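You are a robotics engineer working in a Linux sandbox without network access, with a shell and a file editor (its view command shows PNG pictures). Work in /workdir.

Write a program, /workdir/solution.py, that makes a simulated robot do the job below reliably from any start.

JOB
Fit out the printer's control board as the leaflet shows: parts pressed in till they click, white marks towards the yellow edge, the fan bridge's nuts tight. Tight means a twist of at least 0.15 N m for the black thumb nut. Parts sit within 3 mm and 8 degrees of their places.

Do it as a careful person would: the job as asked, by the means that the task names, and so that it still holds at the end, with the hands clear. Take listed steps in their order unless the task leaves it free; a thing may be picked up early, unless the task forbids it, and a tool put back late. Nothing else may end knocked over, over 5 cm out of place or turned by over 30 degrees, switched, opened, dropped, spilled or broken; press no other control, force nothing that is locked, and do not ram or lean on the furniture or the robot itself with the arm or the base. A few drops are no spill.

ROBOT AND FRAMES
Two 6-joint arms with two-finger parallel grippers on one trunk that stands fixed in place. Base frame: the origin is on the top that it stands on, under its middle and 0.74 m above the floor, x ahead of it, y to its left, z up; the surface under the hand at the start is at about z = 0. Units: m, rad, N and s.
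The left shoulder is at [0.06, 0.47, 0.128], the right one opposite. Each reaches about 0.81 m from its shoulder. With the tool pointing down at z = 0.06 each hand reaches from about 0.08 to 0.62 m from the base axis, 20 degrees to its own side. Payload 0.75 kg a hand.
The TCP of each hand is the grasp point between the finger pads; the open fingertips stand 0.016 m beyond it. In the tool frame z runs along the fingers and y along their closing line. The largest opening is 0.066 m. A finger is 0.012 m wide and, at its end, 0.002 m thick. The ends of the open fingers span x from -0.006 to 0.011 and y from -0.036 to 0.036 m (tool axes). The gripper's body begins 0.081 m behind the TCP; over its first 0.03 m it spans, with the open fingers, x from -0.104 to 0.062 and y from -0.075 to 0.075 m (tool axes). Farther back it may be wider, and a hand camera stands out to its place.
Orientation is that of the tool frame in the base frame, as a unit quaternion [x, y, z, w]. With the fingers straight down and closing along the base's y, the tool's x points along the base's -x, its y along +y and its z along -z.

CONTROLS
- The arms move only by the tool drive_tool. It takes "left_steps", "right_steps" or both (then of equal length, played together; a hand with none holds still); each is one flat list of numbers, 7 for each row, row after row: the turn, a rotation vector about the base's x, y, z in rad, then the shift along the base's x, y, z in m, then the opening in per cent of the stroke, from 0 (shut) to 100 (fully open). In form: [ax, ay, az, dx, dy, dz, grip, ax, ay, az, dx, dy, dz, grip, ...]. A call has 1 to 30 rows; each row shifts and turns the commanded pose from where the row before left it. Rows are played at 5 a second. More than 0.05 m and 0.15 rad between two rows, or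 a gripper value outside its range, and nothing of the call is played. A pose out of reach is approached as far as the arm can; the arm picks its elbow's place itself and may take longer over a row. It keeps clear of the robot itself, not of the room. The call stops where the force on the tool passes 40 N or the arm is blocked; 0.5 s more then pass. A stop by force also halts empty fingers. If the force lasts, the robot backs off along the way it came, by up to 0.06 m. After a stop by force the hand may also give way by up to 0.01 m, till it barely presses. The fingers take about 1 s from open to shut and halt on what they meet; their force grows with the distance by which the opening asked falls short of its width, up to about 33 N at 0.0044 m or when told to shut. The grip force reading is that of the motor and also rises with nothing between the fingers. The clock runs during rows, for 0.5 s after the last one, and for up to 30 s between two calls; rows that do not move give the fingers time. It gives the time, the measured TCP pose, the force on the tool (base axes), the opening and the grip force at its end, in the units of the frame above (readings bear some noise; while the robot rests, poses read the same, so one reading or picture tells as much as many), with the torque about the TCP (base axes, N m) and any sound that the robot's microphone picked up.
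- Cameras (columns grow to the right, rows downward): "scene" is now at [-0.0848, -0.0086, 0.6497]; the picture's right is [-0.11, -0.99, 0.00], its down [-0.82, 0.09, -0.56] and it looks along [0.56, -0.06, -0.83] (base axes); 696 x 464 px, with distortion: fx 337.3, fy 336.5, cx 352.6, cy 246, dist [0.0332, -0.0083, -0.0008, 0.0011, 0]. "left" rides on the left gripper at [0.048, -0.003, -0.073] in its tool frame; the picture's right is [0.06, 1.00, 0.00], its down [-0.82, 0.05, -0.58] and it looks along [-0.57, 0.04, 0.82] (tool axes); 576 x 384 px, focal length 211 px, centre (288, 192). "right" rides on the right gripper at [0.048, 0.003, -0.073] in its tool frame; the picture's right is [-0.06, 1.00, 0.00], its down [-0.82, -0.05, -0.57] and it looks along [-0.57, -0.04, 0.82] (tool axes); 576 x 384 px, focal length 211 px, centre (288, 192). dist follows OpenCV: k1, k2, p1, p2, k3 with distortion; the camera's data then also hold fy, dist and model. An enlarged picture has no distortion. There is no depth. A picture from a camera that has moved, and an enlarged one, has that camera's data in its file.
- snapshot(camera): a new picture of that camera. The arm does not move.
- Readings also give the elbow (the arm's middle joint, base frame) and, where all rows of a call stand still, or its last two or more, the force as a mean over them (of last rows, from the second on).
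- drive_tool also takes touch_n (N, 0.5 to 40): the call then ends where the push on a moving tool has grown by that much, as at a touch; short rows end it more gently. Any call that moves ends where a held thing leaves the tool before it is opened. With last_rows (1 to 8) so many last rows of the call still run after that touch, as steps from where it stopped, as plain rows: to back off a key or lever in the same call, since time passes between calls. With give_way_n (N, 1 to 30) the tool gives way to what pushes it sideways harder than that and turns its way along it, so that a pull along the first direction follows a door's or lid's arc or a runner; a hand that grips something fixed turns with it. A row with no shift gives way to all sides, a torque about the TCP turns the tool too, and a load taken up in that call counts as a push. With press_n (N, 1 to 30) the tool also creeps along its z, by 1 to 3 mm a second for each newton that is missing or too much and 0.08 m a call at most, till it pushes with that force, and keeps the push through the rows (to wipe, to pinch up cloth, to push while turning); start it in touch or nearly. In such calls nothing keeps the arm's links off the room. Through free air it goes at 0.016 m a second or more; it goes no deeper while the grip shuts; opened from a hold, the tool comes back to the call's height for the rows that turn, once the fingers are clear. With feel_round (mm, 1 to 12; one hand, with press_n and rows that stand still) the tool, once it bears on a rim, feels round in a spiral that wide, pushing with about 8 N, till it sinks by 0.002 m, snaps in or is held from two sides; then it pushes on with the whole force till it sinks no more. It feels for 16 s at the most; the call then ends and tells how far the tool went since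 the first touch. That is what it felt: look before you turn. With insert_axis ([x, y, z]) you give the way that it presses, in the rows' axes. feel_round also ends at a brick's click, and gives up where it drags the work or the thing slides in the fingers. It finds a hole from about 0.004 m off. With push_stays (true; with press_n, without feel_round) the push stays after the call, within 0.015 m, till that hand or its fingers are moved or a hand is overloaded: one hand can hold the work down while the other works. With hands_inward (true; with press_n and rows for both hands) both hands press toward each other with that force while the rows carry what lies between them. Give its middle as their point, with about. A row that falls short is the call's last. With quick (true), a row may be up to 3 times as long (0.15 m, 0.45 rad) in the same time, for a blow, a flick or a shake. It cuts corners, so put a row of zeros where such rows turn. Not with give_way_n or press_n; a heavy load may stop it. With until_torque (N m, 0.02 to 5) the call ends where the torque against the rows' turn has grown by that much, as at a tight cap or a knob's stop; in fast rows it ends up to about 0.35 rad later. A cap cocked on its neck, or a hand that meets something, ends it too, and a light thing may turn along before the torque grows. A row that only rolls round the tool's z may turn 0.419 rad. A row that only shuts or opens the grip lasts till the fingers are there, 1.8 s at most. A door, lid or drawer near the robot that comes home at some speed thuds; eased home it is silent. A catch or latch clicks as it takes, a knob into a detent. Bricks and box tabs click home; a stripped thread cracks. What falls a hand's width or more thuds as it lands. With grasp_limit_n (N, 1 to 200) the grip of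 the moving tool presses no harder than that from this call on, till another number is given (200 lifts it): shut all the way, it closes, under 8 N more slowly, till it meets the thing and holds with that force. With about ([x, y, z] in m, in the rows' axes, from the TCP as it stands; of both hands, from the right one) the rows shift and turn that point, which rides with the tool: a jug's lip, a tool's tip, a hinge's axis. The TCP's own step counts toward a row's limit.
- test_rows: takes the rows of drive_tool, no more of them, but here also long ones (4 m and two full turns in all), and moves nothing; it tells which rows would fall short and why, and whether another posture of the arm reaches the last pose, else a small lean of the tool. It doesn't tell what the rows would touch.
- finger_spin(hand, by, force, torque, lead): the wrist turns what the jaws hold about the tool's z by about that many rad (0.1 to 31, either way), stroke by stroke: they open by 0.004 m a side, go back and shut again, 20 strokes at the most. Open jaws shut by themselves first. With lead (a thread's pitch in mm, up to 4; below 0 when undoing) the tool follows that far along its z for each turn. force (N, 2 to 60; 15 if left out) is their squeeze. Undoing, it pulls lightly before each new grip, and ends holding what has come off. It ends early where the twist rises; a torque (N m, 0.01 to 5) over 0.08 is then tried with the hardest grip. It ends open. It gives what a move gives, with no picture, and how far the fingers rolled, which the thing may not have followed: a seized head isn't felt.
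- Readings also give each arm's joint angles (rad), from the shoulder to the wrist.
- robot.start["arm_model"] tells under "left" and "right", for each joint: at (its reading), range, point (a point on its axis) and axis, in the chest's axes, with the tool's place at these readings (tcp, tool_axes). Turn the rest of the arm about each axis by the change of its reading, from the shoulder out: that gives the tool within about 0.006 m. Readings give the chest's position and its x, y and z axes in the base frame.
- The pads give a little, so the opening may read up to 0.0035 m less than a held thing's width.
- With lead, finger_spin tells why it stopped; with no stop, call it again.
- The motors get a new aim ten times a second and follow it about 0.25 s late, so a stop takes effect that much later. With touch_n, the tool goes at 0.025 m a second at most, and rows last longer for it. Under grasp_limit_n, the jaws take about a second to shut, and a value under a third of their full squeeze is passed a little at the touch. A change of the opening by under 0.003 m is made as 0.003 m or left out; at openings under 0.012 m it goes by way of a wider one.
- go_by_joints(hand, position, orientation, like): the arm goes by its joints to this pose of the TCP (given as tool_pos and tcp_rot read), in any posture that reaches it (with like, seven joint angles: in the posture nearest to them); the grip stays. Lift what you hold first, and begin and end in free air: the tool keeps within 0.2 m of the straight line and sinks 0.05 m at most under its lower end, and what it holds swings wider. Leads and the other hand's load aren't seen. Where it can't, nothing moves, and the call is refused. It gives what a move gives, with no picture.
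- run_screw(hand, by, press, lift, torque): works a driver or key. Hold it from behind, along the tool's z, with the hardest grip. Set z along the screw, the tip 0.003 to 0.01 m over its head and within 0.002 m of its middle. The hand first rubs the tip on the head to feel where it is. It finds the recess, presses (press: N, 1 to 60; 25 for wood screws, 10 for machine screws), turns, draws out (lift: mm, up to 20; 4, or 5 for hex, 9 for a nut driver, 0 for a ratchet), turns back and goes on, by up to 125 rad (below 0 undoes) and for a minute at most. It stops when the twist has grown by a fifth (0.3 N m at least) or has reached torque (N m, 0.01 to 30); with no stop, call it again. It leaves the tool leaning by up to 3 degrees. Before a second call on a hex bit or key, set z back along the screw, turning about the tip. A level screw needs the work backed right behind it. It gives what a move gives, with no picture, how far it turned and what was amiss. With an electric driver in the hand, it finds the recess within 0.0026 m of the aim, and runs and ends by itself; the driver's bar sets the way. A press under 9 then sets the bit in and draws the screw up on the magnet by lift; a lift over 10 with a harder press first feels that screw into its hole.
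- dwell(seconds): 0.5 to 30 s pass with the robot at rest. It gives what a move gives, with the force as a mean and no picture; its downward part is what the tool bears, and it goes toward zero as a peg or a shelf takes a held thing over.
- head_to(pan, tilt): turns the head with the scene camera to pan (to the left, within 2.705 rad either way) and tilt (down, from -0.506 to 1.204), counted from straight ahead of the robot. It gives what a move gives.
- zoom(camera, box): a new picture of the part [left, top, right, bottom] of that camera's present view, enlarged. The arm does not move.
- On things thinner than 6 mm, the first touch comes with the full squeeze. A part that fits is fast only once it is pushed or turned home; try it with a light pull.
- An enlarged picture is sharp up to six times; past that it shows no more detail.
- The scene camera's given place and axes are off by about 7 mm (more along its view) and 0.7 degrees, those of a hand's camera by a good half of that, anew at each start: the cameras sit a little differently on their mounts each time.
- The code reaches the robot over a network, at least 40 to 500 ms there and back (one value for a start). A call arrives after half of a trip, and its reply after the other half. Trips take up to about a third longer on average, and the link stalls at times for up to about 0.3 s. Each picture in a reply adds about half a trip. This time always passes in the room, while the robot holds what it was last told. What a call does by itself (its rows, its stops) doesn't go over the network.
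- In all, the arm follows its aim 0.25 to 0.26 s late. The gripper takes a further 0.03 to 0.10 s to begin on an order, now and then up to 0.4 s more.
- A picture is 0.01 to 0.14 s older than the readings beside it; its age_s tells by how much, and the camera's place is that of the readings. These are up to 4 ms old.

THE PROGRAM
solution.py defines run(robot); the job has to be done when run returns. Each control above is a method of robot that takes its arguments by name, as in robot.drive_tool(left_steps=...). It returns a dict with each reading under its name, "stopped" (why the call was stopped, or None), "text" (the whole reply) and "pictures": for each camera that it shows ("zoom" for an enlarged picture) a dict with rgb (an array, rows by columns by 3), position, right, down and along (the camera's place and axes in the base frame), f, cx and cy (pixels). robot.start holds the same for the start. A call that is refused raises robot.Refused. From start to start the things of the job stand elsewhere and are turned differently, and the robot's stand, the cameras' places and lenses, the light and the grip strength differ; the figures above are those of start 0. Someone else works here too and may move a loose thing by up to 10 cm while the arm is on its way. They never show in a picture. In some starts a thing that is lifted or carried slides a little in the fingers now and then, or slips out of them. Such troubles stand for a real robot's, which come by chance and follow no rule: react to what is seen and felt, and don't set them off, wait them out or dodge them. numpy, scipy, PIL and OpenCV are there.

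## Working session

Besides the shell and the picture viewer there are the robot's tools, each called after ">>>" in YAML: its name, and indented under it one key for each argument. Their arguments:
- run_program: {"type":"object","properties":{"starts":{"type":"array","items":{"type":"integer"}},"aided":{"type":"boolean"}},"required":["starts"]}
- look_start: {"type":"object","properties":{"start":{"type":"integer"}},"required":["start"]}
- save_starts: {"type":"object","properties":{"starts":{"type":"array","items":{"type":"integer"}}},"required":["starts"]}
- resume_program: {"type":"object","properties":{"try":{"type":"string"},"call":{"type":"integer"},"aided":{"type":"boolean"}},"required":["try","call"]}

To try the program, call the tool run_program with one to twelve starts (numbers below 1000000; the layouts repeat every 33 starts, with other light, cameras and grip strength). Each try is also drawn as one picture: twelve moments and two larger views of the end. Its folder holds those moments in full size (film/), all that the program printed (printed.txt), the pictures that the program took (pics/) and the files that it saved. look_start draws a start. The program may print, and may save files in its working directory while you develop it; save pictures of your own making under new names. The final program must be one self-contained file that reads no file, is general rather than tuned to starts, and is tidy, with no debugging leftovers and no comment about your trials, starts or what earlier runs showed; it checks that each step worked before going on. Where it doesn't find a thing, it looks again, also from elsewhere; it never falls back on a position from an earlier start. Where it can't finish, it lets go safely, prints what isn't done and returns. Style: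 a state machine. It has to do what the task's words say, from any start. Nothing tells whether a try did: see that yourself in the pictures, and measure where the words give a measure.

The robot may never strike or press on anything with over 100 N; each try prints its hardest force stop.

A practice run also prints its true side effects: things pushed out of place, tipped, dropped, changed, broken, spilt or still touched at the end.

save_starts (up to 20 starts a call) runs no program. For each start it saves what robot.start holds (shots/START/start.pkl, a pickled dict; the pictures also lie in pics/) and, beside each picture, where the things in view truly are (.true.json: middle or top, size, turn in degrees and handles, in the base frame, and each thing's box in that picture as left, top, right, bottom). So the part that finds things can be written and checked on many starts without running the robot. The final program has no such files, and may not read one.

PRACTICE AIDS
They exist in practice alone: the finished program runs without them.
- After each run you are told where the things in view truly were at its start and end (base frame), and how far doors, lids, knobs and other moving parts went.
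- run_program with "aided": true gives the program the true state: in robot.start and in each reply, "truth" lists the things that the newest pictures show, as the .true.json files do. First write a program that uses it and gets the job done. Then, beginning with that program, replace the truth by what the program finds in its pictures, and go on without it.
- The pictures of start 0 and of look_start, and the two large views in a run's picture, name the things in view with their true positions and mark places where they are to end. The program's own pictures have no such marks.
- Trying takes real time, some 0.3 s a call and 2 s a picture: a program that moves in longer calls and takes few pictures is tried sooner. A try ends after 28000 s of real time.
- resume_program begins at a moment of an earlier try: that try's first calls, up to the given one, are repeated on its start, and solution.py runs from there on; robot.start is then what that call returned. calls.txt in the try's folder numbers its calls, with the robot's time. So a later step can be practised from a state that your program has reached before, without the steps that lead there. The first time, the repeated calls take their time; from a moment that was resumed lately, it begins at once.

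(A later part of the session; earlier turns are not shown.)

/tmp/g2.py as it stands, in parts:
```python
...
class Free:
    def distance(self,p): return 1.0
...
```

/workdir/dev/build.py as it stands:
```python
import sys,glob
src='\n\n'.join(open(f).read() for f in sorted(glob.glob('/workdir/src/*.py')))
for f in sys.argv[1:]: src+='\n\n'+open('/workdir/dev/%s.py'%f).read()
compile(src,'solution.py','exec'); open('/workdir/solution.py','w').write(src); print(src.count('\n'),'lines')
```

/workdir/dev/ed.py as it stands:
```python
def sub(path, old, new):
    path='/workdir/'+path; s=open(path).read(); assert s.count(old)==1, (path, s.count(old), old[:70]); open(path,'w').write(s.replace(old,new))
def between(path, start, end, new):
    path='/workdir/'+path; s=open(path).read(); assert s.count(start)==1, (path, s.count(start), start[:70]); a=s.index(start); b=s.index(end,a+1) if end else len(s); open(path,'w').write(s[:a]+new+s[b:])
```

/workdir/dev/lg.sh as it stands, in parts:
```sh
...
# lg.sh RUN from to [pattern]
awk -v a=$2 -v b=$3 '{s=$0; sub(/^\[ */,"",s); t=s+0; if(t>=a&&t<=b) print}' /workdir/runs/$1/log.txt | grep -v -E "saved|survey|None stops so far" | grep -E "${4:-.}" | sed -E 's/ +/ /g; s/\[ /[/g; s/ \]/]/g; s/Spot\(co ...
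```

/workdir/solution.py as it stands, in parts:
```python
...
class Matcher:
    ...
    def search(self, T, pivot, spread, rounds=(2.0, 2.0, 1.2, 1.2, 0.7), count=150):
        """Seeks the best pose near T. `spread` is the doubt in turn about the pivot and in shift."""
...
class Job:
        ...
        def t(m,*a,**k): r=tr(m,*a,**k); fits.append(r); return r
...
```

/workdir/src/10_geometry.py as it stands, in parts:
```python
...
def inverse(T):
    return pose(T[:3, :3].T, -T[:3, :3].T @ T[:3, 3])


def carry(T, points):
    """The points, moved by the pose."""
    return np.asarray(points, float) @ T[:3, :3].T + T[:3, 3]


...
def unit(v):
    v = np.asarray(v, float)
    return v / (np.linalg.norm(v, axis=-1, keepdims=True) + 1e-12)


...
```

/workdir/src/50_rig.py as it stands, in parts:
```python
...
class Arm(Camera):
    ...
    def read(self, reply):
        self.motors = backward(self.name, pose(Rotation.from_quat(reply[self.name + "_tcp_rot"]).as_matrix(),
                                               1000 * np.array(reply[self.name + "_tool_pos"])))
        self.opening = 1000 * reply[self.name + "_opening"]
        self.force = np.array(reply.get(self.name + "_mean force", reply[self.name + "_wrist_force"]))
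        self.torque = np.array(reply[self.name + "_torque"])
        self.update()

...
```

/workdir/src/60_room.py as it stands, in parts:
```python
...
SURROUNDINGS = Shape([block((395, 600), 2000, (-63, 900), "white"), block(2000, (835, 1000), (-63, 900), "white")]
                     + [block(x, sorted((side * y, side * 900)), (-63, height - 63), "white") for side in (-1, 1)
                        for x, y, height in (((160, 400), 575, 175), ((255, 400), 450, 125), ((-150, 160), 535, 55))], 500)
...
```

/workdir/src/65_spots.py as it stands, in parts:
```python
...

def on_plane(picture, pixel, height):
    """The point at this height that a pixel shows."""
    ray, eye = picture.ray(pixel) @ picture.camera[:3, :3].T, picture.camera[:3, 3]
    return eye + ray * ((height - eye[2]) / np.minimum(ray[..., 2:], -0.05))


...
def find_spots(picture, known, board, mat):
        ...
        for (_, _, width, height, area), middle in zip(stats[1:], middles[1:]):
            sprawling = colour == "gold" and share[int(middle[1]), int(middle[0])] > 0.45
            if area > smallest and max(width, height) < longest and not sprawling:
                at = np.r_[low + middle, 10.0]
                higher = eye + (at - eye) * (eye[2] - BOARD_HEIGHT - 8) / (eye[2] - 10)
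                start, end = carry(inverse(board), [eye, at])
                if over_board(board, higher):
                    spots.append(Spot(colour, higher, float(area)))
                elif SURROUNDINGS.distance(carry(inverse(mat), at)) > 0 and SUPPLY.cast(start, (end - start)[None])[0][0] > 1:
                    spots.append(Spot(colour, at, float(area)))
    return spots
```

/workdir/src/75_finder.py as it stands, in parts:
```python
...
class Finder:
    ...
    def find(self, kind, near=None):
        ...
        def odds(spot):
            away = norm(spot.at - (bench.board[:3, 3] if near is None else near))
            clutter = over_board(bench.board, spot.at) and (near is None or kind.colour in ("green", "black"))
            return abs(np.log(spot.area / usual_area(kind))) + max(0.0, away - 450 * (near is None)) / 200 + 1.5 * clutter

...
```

```bash
cd /workdir && python3 - <<'E'
exec(open('dev/ed.py').read())
sub('src/65_spots.py','''def on_plane(picture''','''def out_of_bounds(mat, point, margin=0.0):
    """Whether a point lies where other things are kept, by more than a margin."""
    point = carry(inverse(mat), point)
    return bool(SURROUNDINGS.distance(point - margin * unit(point * (1, 1, 0))) <= 0)


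def on_plane(picture''')
sub('src/65_spots.py','''SURROUNDINGS.distance(carry(inverse(mat), at)) > 0 and''','''not out_of_bounds(mat, at, 40) and''')
sub('src/75_finder.py','''            return abs(np.log''','''            clutter |= out_of_bounds(bench.mat, spot.at)
            return abs(np.log''')
E
f(){ sed -n "$2,$3p" runs/045_start$1/log.txt | sed -E 's/ +/ /g; s/\[ /[/g; s/Spot\(colour=//; s/at=array//' | cut -c1-${W:-170}; echo; }; f 95 560 604 | grep -v " survey"; f 111 640 700 | grep -v " survey"
```

```text
[1163 #664] placed e 0.78 [0.15 0.05 -0.64] [0.18 -0.17 -7.1 ] board [345.24 1.16]
[1163 #664] sits [0.15 0.05 -0.64] [0.19 -0.19 -0.45]
[1166 #665] saved 11
[1166 #665] STATE begin_part blue fuse cpu 47
[1166 #665] STATE find blue fuse cpu 47
[1166 #665] STATE pick blue fuse cpu 47
[1166 #665] first grasp right z [-0. -1. 0.] y [0. 0. 1.] tip [-0. -1.7 2.95] w 19.2 c 2.51 lean 1 slant 0
[1179 #669] watch right blue fuse OK e 0.76 c 0.99 seen 112 sure 0 turned 0.8 side 1.9 depth 1.1 (raw -0.0 0.2deg) sd 1.1
[1179 #669] afloat 2.0 -> 1.0
[1180 #670] settled True [-0.15 0.1 -0.56 0.78 0.13 -1.46]
[1183 #671] reply drive_tool stopped in row 5 (right hand): the force on the tool passed its limit at 43 N (the readings are from after the stop); the commanded pose is n
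[1183 #671] TROUBLE stopped in row 5 (right hand): the force on the tool passed its limit at 43 N (the readings are from after the stop); the commanded pose is now the me
[1183 #671] STATE recover blue fuse cpu 48
[1190 #675] board now [345.24 1.16 62.79] [-0.2 -0.07 0.29]
[1190 #675] STATE pick blue fuse cpu 49
[1190 #675] first grasp right z [-0. -1. 0.] y [0. 0. -1.] tip [-0. -1.7 2.95] w 19.2 c 3.30 lean 1 slant 0
[1196 #678] watch right blue fuse OK e 0.79 c 1.00 seen 112 sure 0 turned 0.6 side 0.1 depth -0.8 (raw -0.2 0.1deg) sd 1.3
[1196 #678] afloat 1.8 -> 0.7
[1198 #679] settled True [-0.15 -0.18 -0.21 -0.31 1.16 1.13]
[1200 #680] reply drive_tool stopped in row 4 (right hand): the force on the tool passed its limit at 41 N (the readings are from after the stop); the commanded pose is n
[1200 #680] TROUBLE stopped in row 4 (right hand): the force on the tool passed its limit at 41 N (the readings are from after the stop); the commanded pose is now the me
[1200 #680] STATE recover blue fuse cpu 49
[1206 #684] board now [345.24 1.16 62.79] [-0.2 -0.07 0.29]
[1206 #684] STATE pick blue fuse cpu 50
[1206 #684] first grasp right z [0.26 -0.97 0. ] y [0. 0. 1.] tip [-6.36 -1.01 2.95] w 19.2 c 3.98 lean 15 slant 0
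[1214 #687] watch right blue fuse OK e 0.91 c 1.00 seen 112 sure 0 turned 0.6 side 0.4 depth -0.6 (raw -0.2 0.2deg) sd 1.1
[1214 #687] afloat 1.2 -> 0.5
[1217 #689] settled True [-0.1 0.08 -0.15 1.03 -0.44 0.14]
[1223 #693] settled True [0.24 0.18 -0.17 -0.18 -0.59 -0.23]
[1226 #696] grip right 0.0 -> 11.6
[1228 #697] STATE inspect blue fuse cpu 50
[1228 #698] watch right blue fuse OK e 0.66 c 1.00 seen 78 sure 0 turned 6.4 side 3.3 depth -0.2 (raw +0.2 2.5deg) sd 1.3
[1228 #698] next grasp (3.4) z [0. 0. -1.] y [0. 1. 0.] tip [9.6 0. 6.55] w 5.0 c 1.55 | held z [0.25 -0.96 -0.11] y [0.04 -0.1 0.99] tip [-5.47 -2.51 5.86] w 12.8 c 0.00
[1228 #698] STATE hand_over blue fuse cpu 50
[1228 #698] meeting [170.89 98.35 129.83] [1.3 0.52 1.24 0.28 0.97 1.68]
[1243 #702] watch right blue fuse OK e 0.70 c 0.98 seen 73 sure 0 turned 2.4 side 0.1 depth -0.0 (raw -0.0 0.8deg) sd 1.2
[1243 #702] hands e 0.77 seen 74 [-0.02 0.21 1.37] [1.97 -1.46 -1.13] sd [0.27 4.05 0.17]
[1243 #703] watch left blue fuse OK e 0.95 c 1.00 seen 20 sure 0 turned 1.1 side 3.9 depth 0.3 (raw -0.9 0.5deg) sd 0.7
[1246 #704] reply drive_tool stopped in row 1 (right hand): the held thing left the tool; the commanded pose is now the measured one heard: thud | stopped in row 1 (right
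[1246 #704] TROUBLE stopped in row 1 (right hand): the held thing left the tool; the commanded pose is now the measured one
[1246 #704] STATE recover blue fuse cpu 51
[1249 #707] grip left 22.6 -> 22.8
[1251 #708] STATE inspect blue fuse cpu 51
[1251 #708] TROUBLE the blue fuse has slipped out
[1251 #708] STATE recover blue fuse cpu 51

[1245 #773] push 4 F [-2.56 3.03 11.8 ] turn [-0.16 0.43 0.56] end [-4.41 -0.23 -2.29] open 3.7
[1245 #773] landed
[1245 #774] watch right blue fuse OK e 0.42 c 0.58 seen 36 sure 0 turned 11.0 side 1.2 depth -0.1 (raw -0.1 0.2deg) sd 1.1
[1245 #774] sight e 0.86 seen 572 board off [-0.26 0.12 0.01] [1.33 0.53 0.16] => turn [-0.04 -10.49 0.38] end [-1.85 -0.42 -1.53]
[1249 #777] lifted True [4.67 -6.66 3.97]
[1249 #778] watch right blue fuse BAD e 0.35 c 0.41 seen 47 sure 0 turned 0.2 side 0.5 depth -0.0 (raw -0.0 0.2deg) sd 1.1
[1249 #779] watch right blue fuse OK e 0.53 c 1.00 seen 50 sure 0 turned 31.5 side 2.3 depth 4.5 (raw -0.5 0.0deg) sd 3.0
[1249 #779] sight e 0.86 seen 645 board off [-0.3 0.27 0.07] [1.23 0.59 -0.21] => turn [-0.88 20.96 -1.93] end [3.98 -7.07 2.32]
[1258 #786] settled True [0.39 -0.04 0.24 -0.38 -0.2 0.34]
[1263 #791] push 4 F [1.69 -0.66 13.82] turn [0.59 0.98 -0.98] end [-0.5 -1.11 -2.19] open 3.7
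[1263 #791] landed
[1263 #792] watch right blue fuse OK e 0.40 c 1.00 seen 41 sure 0 turned 0.2 side 0.2 depth 0.7 (raw -0.2 5.0deg) sd 2.8
[1263 #792] sight e 0.74 seen 569 board off [-0.43 -0.06 -0.18] [1.54 -0.05 -0. ] => turn [0.49 1.26 -0.75] end [-0.15 -0.51 -2.64]
[1265 #793] push 9 F [2.68 2.77 15.81] turn [0.81 3.29 -1.81] end [-6.41 -0.63 -10.96] open 3.7
[1270 #798] risen False by -0.4 of -0.7 e 0.77
[1272 #800] risen False by -0.6 of 6.9 e 0.84
[1272 #800] lifted True [-8.09 -1.57 6.9 ]
[1272 #800] TROUBLE the blue fuse has swung round in the fingers
[1272 #800] STATE recover blue fuse cpu 80
[1275 #803] STATE inspect blue fuse cpu 80
[1275 #804] watch right blue fuse BAD e 0.45 c 0.08 seen 46 sure 0 turned 2.5 side 0.4 depth -0.4 (raw -0.4 2.5deg) sd 3.5
[1275 #805] watch right blue fuse OK e 0.32 c 0.99 seen 31 sure 0 turned 24.9 side 16.7 depth -1.1 (raw +1.0 1.1deg) sd 5.3
[1275 #805] next grasp (2.8) z [-1. 0. -0.] y [0. 1. 0.] tip [5.3 0. 6.28] w 5.0 c 1.62 | held z [0.71 0.19 -0.68] y [-0.04 0.97 0.24] tip [-9.8 4.74 -16.82] w 4.9 c 0.00
[1275 #805] STATE hand_over blue fuse cpu 80
[1275 #805] meeting [170.31 9.09 162.11] [1.14 0.17 2.23 2.38 0.83 -1.58]
[1290 #809] watch right blue fuse OK e 0.42 c 0.53 seen 42 sure 0 turned 3.4 side 0.2 depth -2.4 (raw +2.4 2.4deg) sd 3.8
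[1290 #809] hands e 0.11 seen 23 [0.01 0.09 -0.03] [-1.4 -0.13 0.05] sd [3. 1.47 21.61]
[1290 #810] watch left blue fuse BAD e 0.29 c 0.59 seen 60 sure 0 turned 3.2 side 3.9 depth 0.3 (raw +0.3 3.2deg) sd 3.6
[1292 #811] TROUBLE the other hand does not see the blue fuse
[1292 #811] STATE recover blue fuse cpu 81
[1295 #814] grip left 22.8 -> 22.7
[1297 #815] STATE inspect blue fuse cpu 81
[1297 #816] watch right blue fuse BAD e 0.33 c 0.59 seen 45 sure 0 turned 3.1 side 2.0 depth 0.2 (raw +0.2 3.1deg) sd 4.7
[1297 #817] watch right blue fuse BAD e 0.43 c 0.40 seen 38 sure 0 turned 8.8 side 1.9 depth -2.7 (raw -2.7 8.8deg) sd 4.7
[1297 #818] locate blue fuse e 0.25 c 0.80 seen 23 score 23 [183.89 13.48 172.35] tilt 74
[1297 #818] TROUBLE the blue fuse is not to be made out in the hand
[1297 #818] STATE recover blue fuse cpu 81
[1300 #820] STATE inspect blue fuse cpu 81
[1300 #821] watch right blue fuse BAD e 0.32 c 0.48 seen 33 sure 0 turned 2.7 side 0.6 depth 0.0 (raw +0.0 2.7deg) sd 5.1
[1300 #822] watch right blue fuse BAD e 0.24 c 0.67 seen 42 sure 0 turned 18.3 side 4.1 depth 0.1 (raw +0.1 18.3deg) sd 5.1
[1300 #823] locate blue fuse e 0.27 c 0.88 seen 19 score 30 [180.18 22.82 173.26] tilt 77
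[1300 #823] TROUBLE the blue fuse is not to be made out in the hand
[1300 #823] STATE recover blue fuse cpu 82
[1303 #825] STATE put_down blue fuse cpu 82
[1322 #830] settled True [-0.38 0.13 0.3 1.22 0.72 -0.65]
[1324 #832] grip right 13.9 -> 13.8
[1328 #834] TROUBLE the blue fuse had to be set down
[1328 #834] STATE recover blue fuse cpu 82
[1330 #836] STATE find blue fuse cpu 82
[1343 #840] look around [190.95 6.63 10. ]
[1343 #840] examine 'blue', ([190.95, 6.63, 10. ]), area=250.0)
[1345 #843] locate blue fuse e 0.66 c 1.00 seen 50 score 134 [197.17 14.82 9.82] tilt 103
[1349 #846] locate blue fuse e 0.66 c 0.96 seen 114 score 281 [198.77 18.58 11.71] tilt 90
[1358 #850] locate blue fuse e 0.77 c 0.99 seen 104 score 342 [199.61 16.95 12.09] tilt 91
[1358 #850] STATE pick blue fuse cpu 84
[1358 #850] first grasp left z [1. 0. 0.] y [0. 1. 0.] tip [-5.3 0. 6.27] w 5.0 c 0.20 lean 1 slant 0
[1364 #853] watch left blue fuse OK e 0.57 c 0.97 seen 71 sure 0 turned 0.5 side 1.0 depth -0.2 (raw +0.3 0.2deg) sd 1.3
[1364 #853] afloat 1.0 -> 0.4
[1366 #855] settled True [-0.18 -0.15 0.28 0.39 -0.06 -1.25]
[1370 #858] settled True [-0.12 -0.26 -0.17 -0.64 -0.25 -0.49]
[1371 #859] grip left 0.0 -> 3.7
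```

```bash
cd /workdir && cp -r src bak/src_046 && python3 dev/build.py && python3 - <<'E'
import ast,re,collections
s=open('solution.py').read(); t=ast.parse(s)
words=collections.Counter(re.findall(r'[A-Za-z_]\w*',s))
for n in ast.walk(t):
    if isinstance(n,(ast.FunctionDef,ast.ClassDef)) and words[n.name]<2 and not n.name.startswith('__'): print('unused def',n.name)
for n in t.body:
    if isinstance(n,ast.Assign):
        for x in ast.walk(n.targets[0]):
            if isinstance(x,ast.Name) and words[x.id]<2: print('unused const',x.id)
attrs=collections.Counter(n.attr for n in ast.walk(t) if isinstance(n,ast.Attribute) and isinstance(n.ctx,ast.Load))
for n in ast.walk(t):
    if isinstance(n,ast.Attribute) and isinstance(n.ctx,ast.Store) and not attrs[n.attr]: print('attr never read',n.attr,n.lineno)
for f in ast.walk(t):
    if isinstance(f,ast.FunctionDef):
        st={x.id for x in ast.walk(f) if isinstance(x,ast.Name) and isinstance(x.ctx,ast.Store)}|{a.arg for a in f.args.args}
        ld={x.id for x in ast.walk(f) if isinstance(x,ast.Name) and isinstance(x.ctx,ast.Load)}
        u=st-ld-{'_','self','cls'}
        if u: print('unused local',f.name,u)
print(len(s.split('\n')),'lines; longest',max(map(len,s.split('\n'))),sum(len(l)>130 for l in s.split('\n')),sum(len(l)>120 for l in s.split('\n')))
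print([l for l in s.split('\n') if re.search(r'truth|debug|open\(|pickle|start\d|trial|TODO',l)])
E
cat src/80_planner.py
```

```text
3050 lines
3051 lines; longest 148 34 105
[]
# ---------------------------------------------------------------------------------------------
# Planning grasps
# ---------------------------------------------------------------------------------------------

SPARE = 4.5       # how far each finger stands off a part before it closes
RELEASE = 2.5     # and how far it opens to let a fitted part go
HAND_OVER = 1.0   # the cost of passing a part on; all costs are in this measure
FETCHING_OUT = 7.0  # and that of setting it down to take it anew
LUMP = Shape([block(20, 20, (-10, 12), "white")], 4)  # stands for a part that has not been recognised
FINGER_EDGES = np.array([(x0 + back * slope, y0 + back * flare, 16 - back) for back in (0, 1.5, 3, 5, 7, 10, 14, 20, 30, 45)
                         for x0, slope in ((-1.8, -0.36), (8.2, 0.21)) for y0, flare in ((0, 0.1), (1.6, 0.43))]
                        + [(x, y, 16) for x in (0.7, 3.2, 5.7) for y in (0, 1.6)], "f")
PALM_BALLS = np.array([(*middle, radius) for link, middle, radius in ARM_BALLS if link == 6 and middle[2] < -60], "f")


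@dataclass
class Grasps:
    """Poses of the tool in a part's frame, with the widths between the fingers and the costs."""
    tool: np.ndarray
    width: np.ndarray
    cost: np.ndarray
    slant: np.ndarray = None  # by so much the fingers close askew, and turn the part into their line

    def __post_init__(self):
        if self.slant is None:
            self.slant = np.zeros_like(self.cost)

    def __getitem__(self, index):
        return Grasps(*(values[index] for values in vars(self).values()))

    def __len__(self):
        return len(self.cost)

    def __add__(self, other):
        return Grasps(*(np.concatenate(pair) for pair in zip(vars(self).values(), vars(other).values())))

    def dearer(self, cost):
        """Those that stay possible at this further cost."""
        return Grasps(self.tool, self.width, self.cost + cost, self.slant)[np.isfinite(cost)]

    def turned(self, turns):
        """The same holds, for each of some turns that leave the part looking the same."""
        return functools.reduce(Grasps.__add__, [Grasps(S @ self.tool, self.width, self.cost, self.slant) for S in turns])

    def slanted(self, angle):
        return Grasps(self.tool, self.width, self.cost + 4 * abs(angle), np.full(len(self), angle))

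    @property
    def closing(self):
        """The tool's poses while the fingers close."""
        turns = np.broadcast_to(np.eye(4), self.tool.shape).copy()
        turns[..., :3, :3] = spin(0, self.slant)
        return self.tool @ shift(TIP - 3 * Z) @ turns @ shift(3 * Z - TIP)

    def best(self, count):
        return self[np.argsort(self.cost)[:count]]


def seen_from(tools, points):
    """Points in the frames of an array of tools."""
    return (np.asarray(points, "f") - tools[..., None, :3, 3].astype("f")) @ tools[..., :3, :3].astype("f")


def finger_distance(points, width, spare):
    """How far points of the tool's frame lie, at least, from the room that the fingers sweep to take a thing."""
    x, y, back = points[..., 0], np.abs(points[..., 1]) - (width[..., None] / 2).astype("f"), 16 - points[..., 2]
    wide = np.minimum(back, 62)
    sides = np.maximum((-1.8 - 0.36 * wide - x) * 0.94, (x - 8.2 - 0.21 * wide) * 0.98)
    return np.maximum(np.maximum(sides, np.maximum(-back, back - 85)), np.maximum(-y, (y - spare - 1.6 - 0.43 * wide) * 0.92))


def finger_points(points, width):
    """Points given for one shut finger, on both fingers at each of these widths."""
    moved = points + (width[:, None, None] / 2 * Y).astype("f")
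    return np.concatenate([moved, moved * np.array([1, -1, 1], "f")], 1)


def placed(tools, points):
    """Points of each tool's frame in the frame that the tools are given in."""
    return points @ np.swapaxes(tools[..., :3, :3], -1, -2).astype("f") + tools[..., None, :3, 3].astype("f")


@functools.lru_cache(None)
def grasps_of(kind):
    """All ways to pinch a kind of part, the dearer the less of the pads they put on it."""
    pad = np.array([(x, 0, z) for x in np.linspace(-1, 7.4, 7) for z in np.linspace(10.4, 15.6, 7)])
    tools, widths, costs = [], [], []
    for grip, angle, sense in itertools.product(kind.grips + kind.makeshifts, np.arange(24) * 15 * DEG, (-1, 1)):
        low, high, closing = np.array(grip.low, float), np.array(grip.high, float), np.eye(3)[grip.axis]
        R = frame(spin(grip.axis, angle) @ np.roll(closing, 1), sense * closing)
        wide, _, deep = np.abs(R.T) @ (high - low) / 2
        for bite, side in itertools.product((3, 4.2, 6, 8.5, 12, 18, 25), np.arange(-4, 5) * 3.2):
            if abs(side) < wide + 2 and bite < max(13, 2 * deep - 3):
                T = pose(R, (low + high) / 2 + R @ ((side, 0, bite - deep) - TIP))
                inside = np.minimum(carry(T, pad) - low, high - carry(T, pad)).min(1)
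                share = np.mean(np.clip(inside / 1.5, 0, 1))
                if share > 0.16:
                    tools.append(T)
                    widths.append((high - low) @ closing)
                    costs.append(grip.cost + 3 * max(0, 0.5 - share) + 0.2 * (1 - share) + 0.1 * abs(np.sin(2 * angle)))
    grasps = Grasps(np.array(tools), np.array(widths), np.array(costs))
    own = seen_from(grasps.tool, kind.body.points)
    proud = np.abs(own[..., 1]) > grasps.width[:, None] / 2 + 0.3
    free = np.where(proud, finger_distance(own, grasps.width, SPARE), 9).min(1)
    grasps = grasps.dearer(np.where(free > 0.8, 0.3 * np.clip(2 - free, 0, 2), np.inf))
    return grasps.turned(kind.symmetry[:max(1, len(kind.symmetry) // 2)])


def snatches(part, count=6000):
    """Pinches at random across whatever a part offers, the dearer the more it would wedge out of them."""
    body, tools = part.kind.body, np.tile(np.eye(4), (count, 1, 1))
    yaw, pitch, roll = RANDOM.uniform(-1, 1, (3, count)) * np.array([[180], [50], [25]]) * DEG
    tools[:, :3, :3] = part.pose[:3, :3].T @ spin(2, yaw) @ spin(1, pitch) @ spin(0, roll) @ DOWN
    tools[:, :3, 3] = RANDOM.uniform(body.low, body.high, (count, 3)) - tools[:, :3, :3] @ TIP
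    own = seen_from(tools, body.points)
    outside = np.maximum(np.abs(own[..., 0] - TIP[0]) - 5 - 0.28 * (TIP[2] - own[..., 2]), own[..., 2] - TIP[2])
    (inner_low, inner_high), (low, high) = (
        (np.where(outside < margin, own[..., 1], 99).min(1), np.where(outside < margin, own[..., 1], -99).max(1)) for margin in (-2.5, 2))
    tools[:, :3, 3] += tools[:, :3, 1] * (low + high)[:, None] / 2
    taper = (high - low) - (inner_high - inner_low)
    return Grasps(tools, high - low, 2.5 + 0.4 * taper)[(taper < 5) & (inner_high - inner_low > 4)]


def hand_clearance(tools, widths, spare, things):
    """Free room between the hand, in each of these poses, and some things."""
    tips = placed(tools, TIP[None].astype("f"))[:, 0]
    middle = tips.mean(0)
    corners = finger_points(np.array([(x, y, z) for x, z in ((-1.8, 16), (8.2, 16)) for y in (0, spare + 1.6)]
                                     + [(x, spare + 18.8, -24) for x in (-16.2, 16.7)], "f"), widths)
    corners, palm = placed(tools, corners), placed(tools, PALM.corners[None].astype("f"))
    free, edges = np.full(len(tools), 20.0), [np.zeros((0, 3))]
    for shape, place in things:
        distance = shape.distance(carry(inverse(place), middle))
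        if distance < 80:
            free = np.minimum(free, shape.distance(carry(inverse(place), corners)).min(1))
        if distance < 200 and carry(place, shape.hull)[:, 2].max() > middle[2] + 10:
            free = np.minimum(free, shape.distance(carry(inverse(place), palm)).min(1) - 6)
        if distance < 200:
            edges.append(carry(place, shape.points))
    edges = np.vstack(edges)
    away, above = np.linalg.norm(edges[:, :2] - middle[:2], axis=1), edges[:, 2] - tips[:, 2].min()
    close, high = edges[(above > -8) & (away < 45 + 1.5 * above) & (away < 110)], edges[(above > 25) & (away < 200)][::3]
    for k in range(0, len(tools), 200):
        some = slice(k, k + 200)
        if len(close):
            free[some] = np.minimum(free[some], finger_distance(seen_from(tools[some], close), widths[some], spare).min(1))
        if len(high):
            free[some] = np.minimum(free[some], PALM.distance(seen_from(tools[some], high)).min(1) - 6)
    return free


def sharing_cost(first, second):
    """For each pair of grasps, the cost of two hands holding the part like that at once."""
    cost = np.full((len(first), len(second)), np.inf)
    a, b = np.nonzero(first.tool[:, :3, 2] @ second.tool[:, :3, 2].T < np.cos(68 * DEG))
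    palms = [placed(grasps.tool, PALM_BALLS[None, :, :3]) for grasps in (first, second)]
    edges = [placed(grasps.tool, finger_points(FINGER_EDGES, grasps.width)) for grasps in (first, second)]
    for k in range(0, len(a), 3000):
        i, j = a[k:k + 3000], b[k:k + 3000]
        free = finger_distance(seen_from(second.tool[j], edges[0][i]), second.width[j], SPARE).min(1)
        i, j, free = i[free > 0.7], j[free > 0.7], free[free > 0.7]
        free = np.minimum(free, finger_distance(seen_from(first.tool[i], edges[1][j]), first.width[i], SPARE).min(1))
        apart = np.linalg.norm(palms[0][i, :, None] - palms[1][j, None], axis=-1) - PALM_BALLS[:, 3] - PALM_BALLS[:, 3:]
        free = np.minimum(free, apart.min((1, 2)) / 4)
        opposed = np.maximum(0, -(first.tool[i, :3, 2] * second.tool[j, :3, 2]).sum(1) - 0.5)
        cost[i, j] = np.where(free > 0.7, 0.5 * np.clip(2.7 - free, 0, 2) + opposed, np.inf)
    return cost


def strain(postures):
    """The cost of working in these postures: near the joints' limits, stretched, or with a straight wrist."""
    cost = (4 * np.maximum(0, 0.2 - leeway(postures)) + 3 * np.maximum(0, 0.7 - postures[..., 4])
            + 1.5 * np.maximum(0, 1 - postures[..., 2]) + 10 * np.maximum(0, 0.7 - postures[..., 2]))
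    return np.where((leeway(postures) > 0.02) & (postures[..., 2] > 0.45), cost, np.inf)


def lean(tools):
    return np.arccos(np.clip(-tools[..., 2, 2], -1, 1))


def tippiness(kind, grasps):
    """How readily a part that is pushed on its stem swings round between the fingers: lever by footing."""
    foot = kind.shape.hull[kind.shape.hull[:, 2] < 0.1 - kind.stem]
    footing = np.ptp(unit(np.cross(grasps.tool[:, :3, 1], Z)) @ foot.T, axis=1) / 2
    return ((grasps.tool @ (*TIP, 1))[:, 2] + kind.stem) / (footing + 2)


class Planner:
    """Finds the cheapest way to get a part from where it is into a hand that can fit it at its seat."""

    def __init__(self, bench, kind, seat):
        self.bench, self.room, self.kind, self.seat = bench, bench.room, kind, shift(seat)
        self.whim = 0.0  # after a failure, costs are shaken by this much to give another plan a chance
        self.targets = {}
        self.tried = []  # the tool's poses in which picking the part up has been tried

    def reach_cost(self, arm, tools):
        postures = backward(arm.name, tools)
        cost = np.maximum(strain(postures), strain(backward(arm.name, tools @ shift(-20 * Z))))
        fine = np.isfinite(cost)
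        cost[fine] += np.where(self.room.clearance(arm, postures[fine], True, LINKS) > 5, 0, np.inf)
        from_base = np.linalg.norm(placed(tools, PALM_BALLS[None, :, :3])[..., :2] - SHOULDERS[arm.name][:2], axis=-1) - PALM_BALLS[:, 3]
        return cost + np.maximum(0, 108 - from_base.min(-1)) / 10 + RANDOM.uniform(0, self.whim, len(cost))

    def fitting(self, arm, grasps):
        """The grasps with which an arm can fit the part, at what that costs."""
        bench, kind = self.bench, self.kind
        grasps = grasps[lean(grasps.tool) < 33 * DEG]
        tools = bench.board @ self.seat @ grasps.tool
        if kind is NUT:  # the wrist turns it, upright, and from the far end of its range if it can
            reach = {name: norm((bench.board @ self.seat)[:2, 3] - shoulder[:2]) for name, shoulder in SHOULDERS.items()}
            cost = (0.5 * (lean(grasps.tool) / (7 * DEG)) ** 2 + 0.2 * np.linalg.norm(grasps.tool[:, :2, 3], axis=1)
                    + 0.06 * (backward(arm.name, tools)[:, 5] - JOINT_LOW[5])
                    + (np.inf if reach[arm.name] > max(545, min(reach.values())) else 0))
        else:
            off_centre = np.linalg.norm((grasps.tool @ (*(TIP - 3 * Z), 1))[:, :2], axis=1)
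            elbow = backward(arm.name, shift((kind.stem + 10) * Z) @ tools)[:, 2]
            cost = (0.5 * (lean(grasps.tool) / (12 * DEG)) ** 2 + (0.03 if kind is BRIDGE else 0.1) * off_centre
                    + 0.25 * np.maximum(0, tippiness(kind, grasps) - 3) + np.where(elbow > 0.56, 5.5 * np.maximum(0, 1 - elbow), np.inf))
        end_on = np.maximum(0, 20 * DEG - np.arccos(unit((grasps.tool @ arm.mount)[:, :3, 3])[:, 2])) * kind.shape.high[2] / 8
        grasps = grasps.dearer(cost + end_on + self.reach_cost(arm, tools))
        if len(grasps) == 0:
            return grasps
        things = [(BOARD_BODY, bench.board)] + bench.mounted()
        begun, home = (hand_clearance(bench.board @ self.seat @ shift(lift * Z) @ grasps.tool, grasps.width, RELEASE, things)
                       for lift in (max(2.0, kind.stem - 3), -1.0))
        return grasps.dearer(np.where(begun > 0.8, 0.25 * np.clip(3 - begun, 0, 3) + 0.15 * np.clip(1 - home, 0, 3), np.inf))

    def obstacles(self, part, rise=0.0):
        """The things that stand about on the bench."""
        bench = self.bench
        things = [(HOLDERS, shift(rise * Z) @ bench.mat), (BOARD_BODY, bench.board), (LEAFLET, bench.leaflet)]
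        things += [(MAST, np.eye(4)), (BASES, np.eye(4))] + bench.mounted()
        things += [(other.kind.body, other.pose) for other in bench.parts if other is not part]
        return things + [(LUMP, shift(spot.at)) for spot in bench.spots
                         if spot.area > 120 and spot.at[2] < 30 and norm(spot.at - part.middle) > 25]

    def picking(self, arm, part, grasps):
        """Those of some grasps with which an arm can pick the part up, at what that costs."""
        bench = self.bench
        grasps = grasps[lean(part.pose @ grasps.closing) < 52 * DEG]
        tools = part.pose @ grasps.closing
        again = sum((np.linalg.norm(tools[:, :3, 3] - T[:3, 3], axis=1) < 15) & ((tools * T)[:, :3, :3].sum((1, 2)) > 2.8) for T in self.tried)
        blind = bench.hides(part.middle, (tools @ arm.mount)[:, :3, 3])
        grasps = grasps.dearer(0.6 * (lean(tools) / (45 * DEG)) ** 2 + 1.5 * blind + 0.7 * again + self.reach_cost(arm, tools)).best(900)
        if len(grasps) == 0:
            return grasps
        rise = np.clip(bench.height(part), -5, 3)
        tools = part.pose @ grasps.closing
        floor = hand_clearance(tools, grasps.width, SPARE, [(shape, shift(rise * Z) @ place) for shape, place in bench.floors()])
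        free = hand_clearance(tools, grasps.width, SPARE, self.obstacles(part, rise) + [(MAT, bench.mat)] * (not bench.on_mat(part.middle, -2)))
        return grasps.dearer(np.where((floor > 0) & (free > -2), 0.2 * np.clip(1.5 - floor, 0, 2) + 0.3 * np.clip(4 - free, 0, 6)
                                      + 2 * (free < 0), np.inf))

    def goals(self, arm, detour):
        """Grasps that an arm may take over, with the cost from there on: to fit the part, or to pass it back."""
        if (arm, detour) not in self.targets:
            grasps = grasps_of(self.kind)
            if detour:
                ends, between = self.goals(self.bench.rig.other(arm), False).best(30), grasps.dearer(RANDOM.uniform(0, 0.25, len(grasps))).best(300)
                onward = (sharing_cost(between, ends) + ends.cost).min(1, initial=np.inf)
                self.targets[arm, detour] = between.dearer(HAND_OVER + onward).best(150)
            else:
                self.targets[arm, detour] = self.fitting(arm, grasps).best(80)
        return self.targets[arm, detour]

    def onward(self, arm, holds, bound):
        """The cheapest way on from one of these holds: its cost, the hold, and the other hand's grasp, if it takes over."""
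        turned = holds.turned(self.kind.symmetry)
        direct = self.fitting(arm, turned).best(1)
        best = (bound, None, None)
        if len(direct) and direct.cost[0] < bound:
            k = np.abs(turned.tool - direct.tool[0]).sum((1, 2)).argmin()
            best = (direct.cost[0], holds[k % len(holds)], None)
        holds = holds.best(150)
        for detour in (False, True):
            if best[0] > holds.cost.min() + (1 + detour) * HAND_OVER:
                goals = self.goals(self.bench.rig.other(arm), detour)
                cost = holds.cost[:, None] + HAND_OVER + sharing_cost(holds, goals) + goals.cost
                if cost.size and cost.min() < best[0]:
                    i, j = np.unravel_index(cost.argmin(), cost.shape)
                    best = (cost[i, j], holds[i], goals[j])
        return best

    def ways_to_take(self, part):
        """Sets of grasps, each more awkward than the last."""
        grasps = grasps_of(self.kind)
        yield grasps
        if self.kind is not BRIDGE:
            yield from (grasps.slanted(slant) + grasps.slanted(-slant) for slant in (14 * DEG, 27 * DEG))
            yield snatches(part)

    def first_grasp(self, part):
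        """The arm that picks the part up, and its grasp. A part that is hemmed in is first only fetched out."""
        best, choice = np.inf, None
        for awkward, grasps in enumerate(self.ways_to_take(part)):
            for arm in sorted(self.bench.rig.arms, key=lambda arm: norm(SHOULDERS[arm.name] - part.middle)):
                holds = self.picking(arm, part, grasps)
                if len(holds):
                    cost, hold, _ = self.onward(arm, holds, min(best, holds.cost.min() + FETCHING_OUT))
                    if hold is None:
                        hold = holds.best(1)[0]
                        cost = hold.cost + FETCHING_OUT
                    if cost < best:
                        best, choice = cost, (arm, hold)
            if best < 4.5 + awkward:
                break
        if choice is None:
            raise Trouble(f"there is no way to take the {self.kind.name}")
        self.tried.append(part.pose @ choice[1].closing)
        return choice

    def hold(self, part):
        return Grasps(inverse(part.place)[None], np.array([part.holder.opening + 1.2]), np.zeros(1))

    def best_seat(self, part):
        """The held part's pose in the board's frame when it is fitted, whichever way round suits the arm."""
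        costs = [self.fitting(part.holder, self.hold(part).turned([S])).cost.min(initial=np.inf) for S in self.kind.symmetry]
        return self.seat @ self.kind.symmetry[np.argmin(costs)]

    def resting_place(self, part):
        """A tool pose that sets the held part down in the open, as flat as the hand lets it."""
        bench, arm, count = self.bench, part.holder, 1200
        planes = ConvexHull(self.kind.body.hull).equations
        faces, heights = planes[:, :3] @ part.place[:3, :3].T, -planes @ (*self.kind.shape.middle, 1)
        below = np.flatnonzero(faces[:, 2] > np.cos(45 * DEG))
        downs = np.vstack([Z, faces[below[np.argsort(heights[below] - 10 * faces[below, 2])[:4]]]])
        tools, choice = np.tile(np.eye(4), (count, 1, 1)), RANDOM.integers(len(downs), size=count)
        tools[:, :3, :3] = spin(2, RANDOM.uniform(-np.pi, np.pi, count)) @ np.array([align(down, -Z) for down in downs])[choice]
        tools[:, :2, 3] = RANDOM.uniform((130, -330), (480, 330), (count, 2))
        lowest = placed(tools, carry(part.place, self.kind.body.hull)[None])[..., 2].min(1)
        tips = placed(tools, finger_points(FINGER_EDGES, np.full(count, arm.opening + 2 * RELEASE)))[..., 2].min(1)
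        tools[:, 2, 3] = np.where(bench.on_mat(tools[:, :3, 3]), carry(bench.mat, MAT.high)[2], 0) + 1 - np.minimum(lowest, tips)
        middles = placed(tools, carry(part.place, self.kind.shape.middle)[None, None])[:, 0]
        free = np.min([shape.distance(carry(inverse(place), middles)) for shape, place in self.obstacles(part)], 0) - self.kind.shape.radius
        board = BOARD_BODY.distance(carry(inverse(bench.board), middles))
        palms = placed(tools, PALM_BALLS[None, :, :3])
        roomy = np.min([shape.distance(carry(inverse(place), palms)) - PALM_BALLS[:, 3] for shape, place in self.room.obstacles[1:]], (0, 2))
        rim = np.abs(np.abs(carry(inverse(bench.mat), middles)[:, :2]) - MAT.high[:2]).min(1)
        cost = (np.maximum(0, 45 - free) / 10 + np.maximum(0, 90 - board) / 15 + np.maximum(0, lowest - tips) / 4 + 0.5 * (choice == 0)
                + np.maximum(0, 25 - roomy) / 5 + 2 * (rim < self.kind.shape.radius) + np.abs(middles[:, 1]) / 300
                + lean(tools) + self.reach_cost(arm, tools))
        if len(self.goals(arm, False)) == 0:  # only the other arm can fit it
            cost += np.maximum(0, np.linalg.norm(middles[:, :2] - SHOULDERS[bench.rig.other(arm).name][:2], axis=1) - 520) / 20
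        if not np.isfinite(cost).any():
            raise Trouble(f"there is no room for the {self.kind.name}")
        return tools[cost.argmin()]

    def meeting(self, part, grasp):
        """The giver's posture for a hand-over: low, beside the board, and easy for both arms."""
        giver, count = part.holder, 6000
        taker, hold = self.bench.rig.other(giver), inverse(part.place)
        poses = np.tile(np.eye(4), (count, 1, 1))
        poses[:, :3, :3] = Rotation.from_quat(RANDOM.normal(size=(count, 4))).as_matrix()
        poses[:, :3, 3] = RANDOM.uniform((140, -140, 80), (300, 140, 220), (count, 3))
        poses = poses[(lean(poses @ hold) < 105 * DEG) & (lean(poses @ grasp.tool) < 105 * DEG)]
        cost = poses[:, 2, 3] / 150 + np.clip(carry(inverse(self.bench.board), poses[:, :3, 3])[:, 0] + 110, 0, 50) / 50
        for arm, tool in ((giver, hold), (taker, grasp.tool)):
            for back in (0, 55):
                postures = backward(arm.name, poses @ tool @ shift(-back * Z))
                cost += strain(postures) / 2 + np.maximum(0, np.abs(postures[:, [0, 3]]) - (1.55, 1)) @ (1, 0.1)
                fine = np.isfinite(cost)
                poses, postures, cost = poses[fine], postures[fine], cost[fine]
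                free = self.room.clearance(arm, postures, True)
                cost += np.where(free > 8, np.maximum(0, 35 - free) / 50, np.inf)
        theirs, radii = arm_balls(taker, backward(taker.name, poses @ grasp.tool), grasp.width)
        postures = backward(giver.name, poses @ hold)
        own, own_radii = arm_balls(giver, postures, giver.opening)
        apart = np.linalg.norm(own[:, :, None] - theirs[:, None], axis=-1) - own_radii[:, None] - radii
        cost += np.where(np.minimum(apart[:, LINKS].min((1, 2)), apart[:, :, LINKS].min((1, 2))) > 15, 0, np.inf)
        if not np.isfinite(cost).any():
            raise Trouble("the hands cannot meet")
        return postures[cost.argmin()]
```

```bash
cd /workdir && wc -l solution.py && python3 -c "import ast;ast.parse(open('solution.py').read());print('ok')" && grep -n -i "truth\|debug\|open(\|pickle" solution.py | head -20; ls runs | tail -5; df -h /workdir | tail -1; free -m
```

```text
3050 solution.py
ok
045_start95
045_start96
045_start97
045_start98
test
/dev/vda        252G   14G   68G  17% /
               total        used        free      shared  buff/cache   available
Mem:            3984         418        3072          13         789        3566
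Swap:              0           0           0
```

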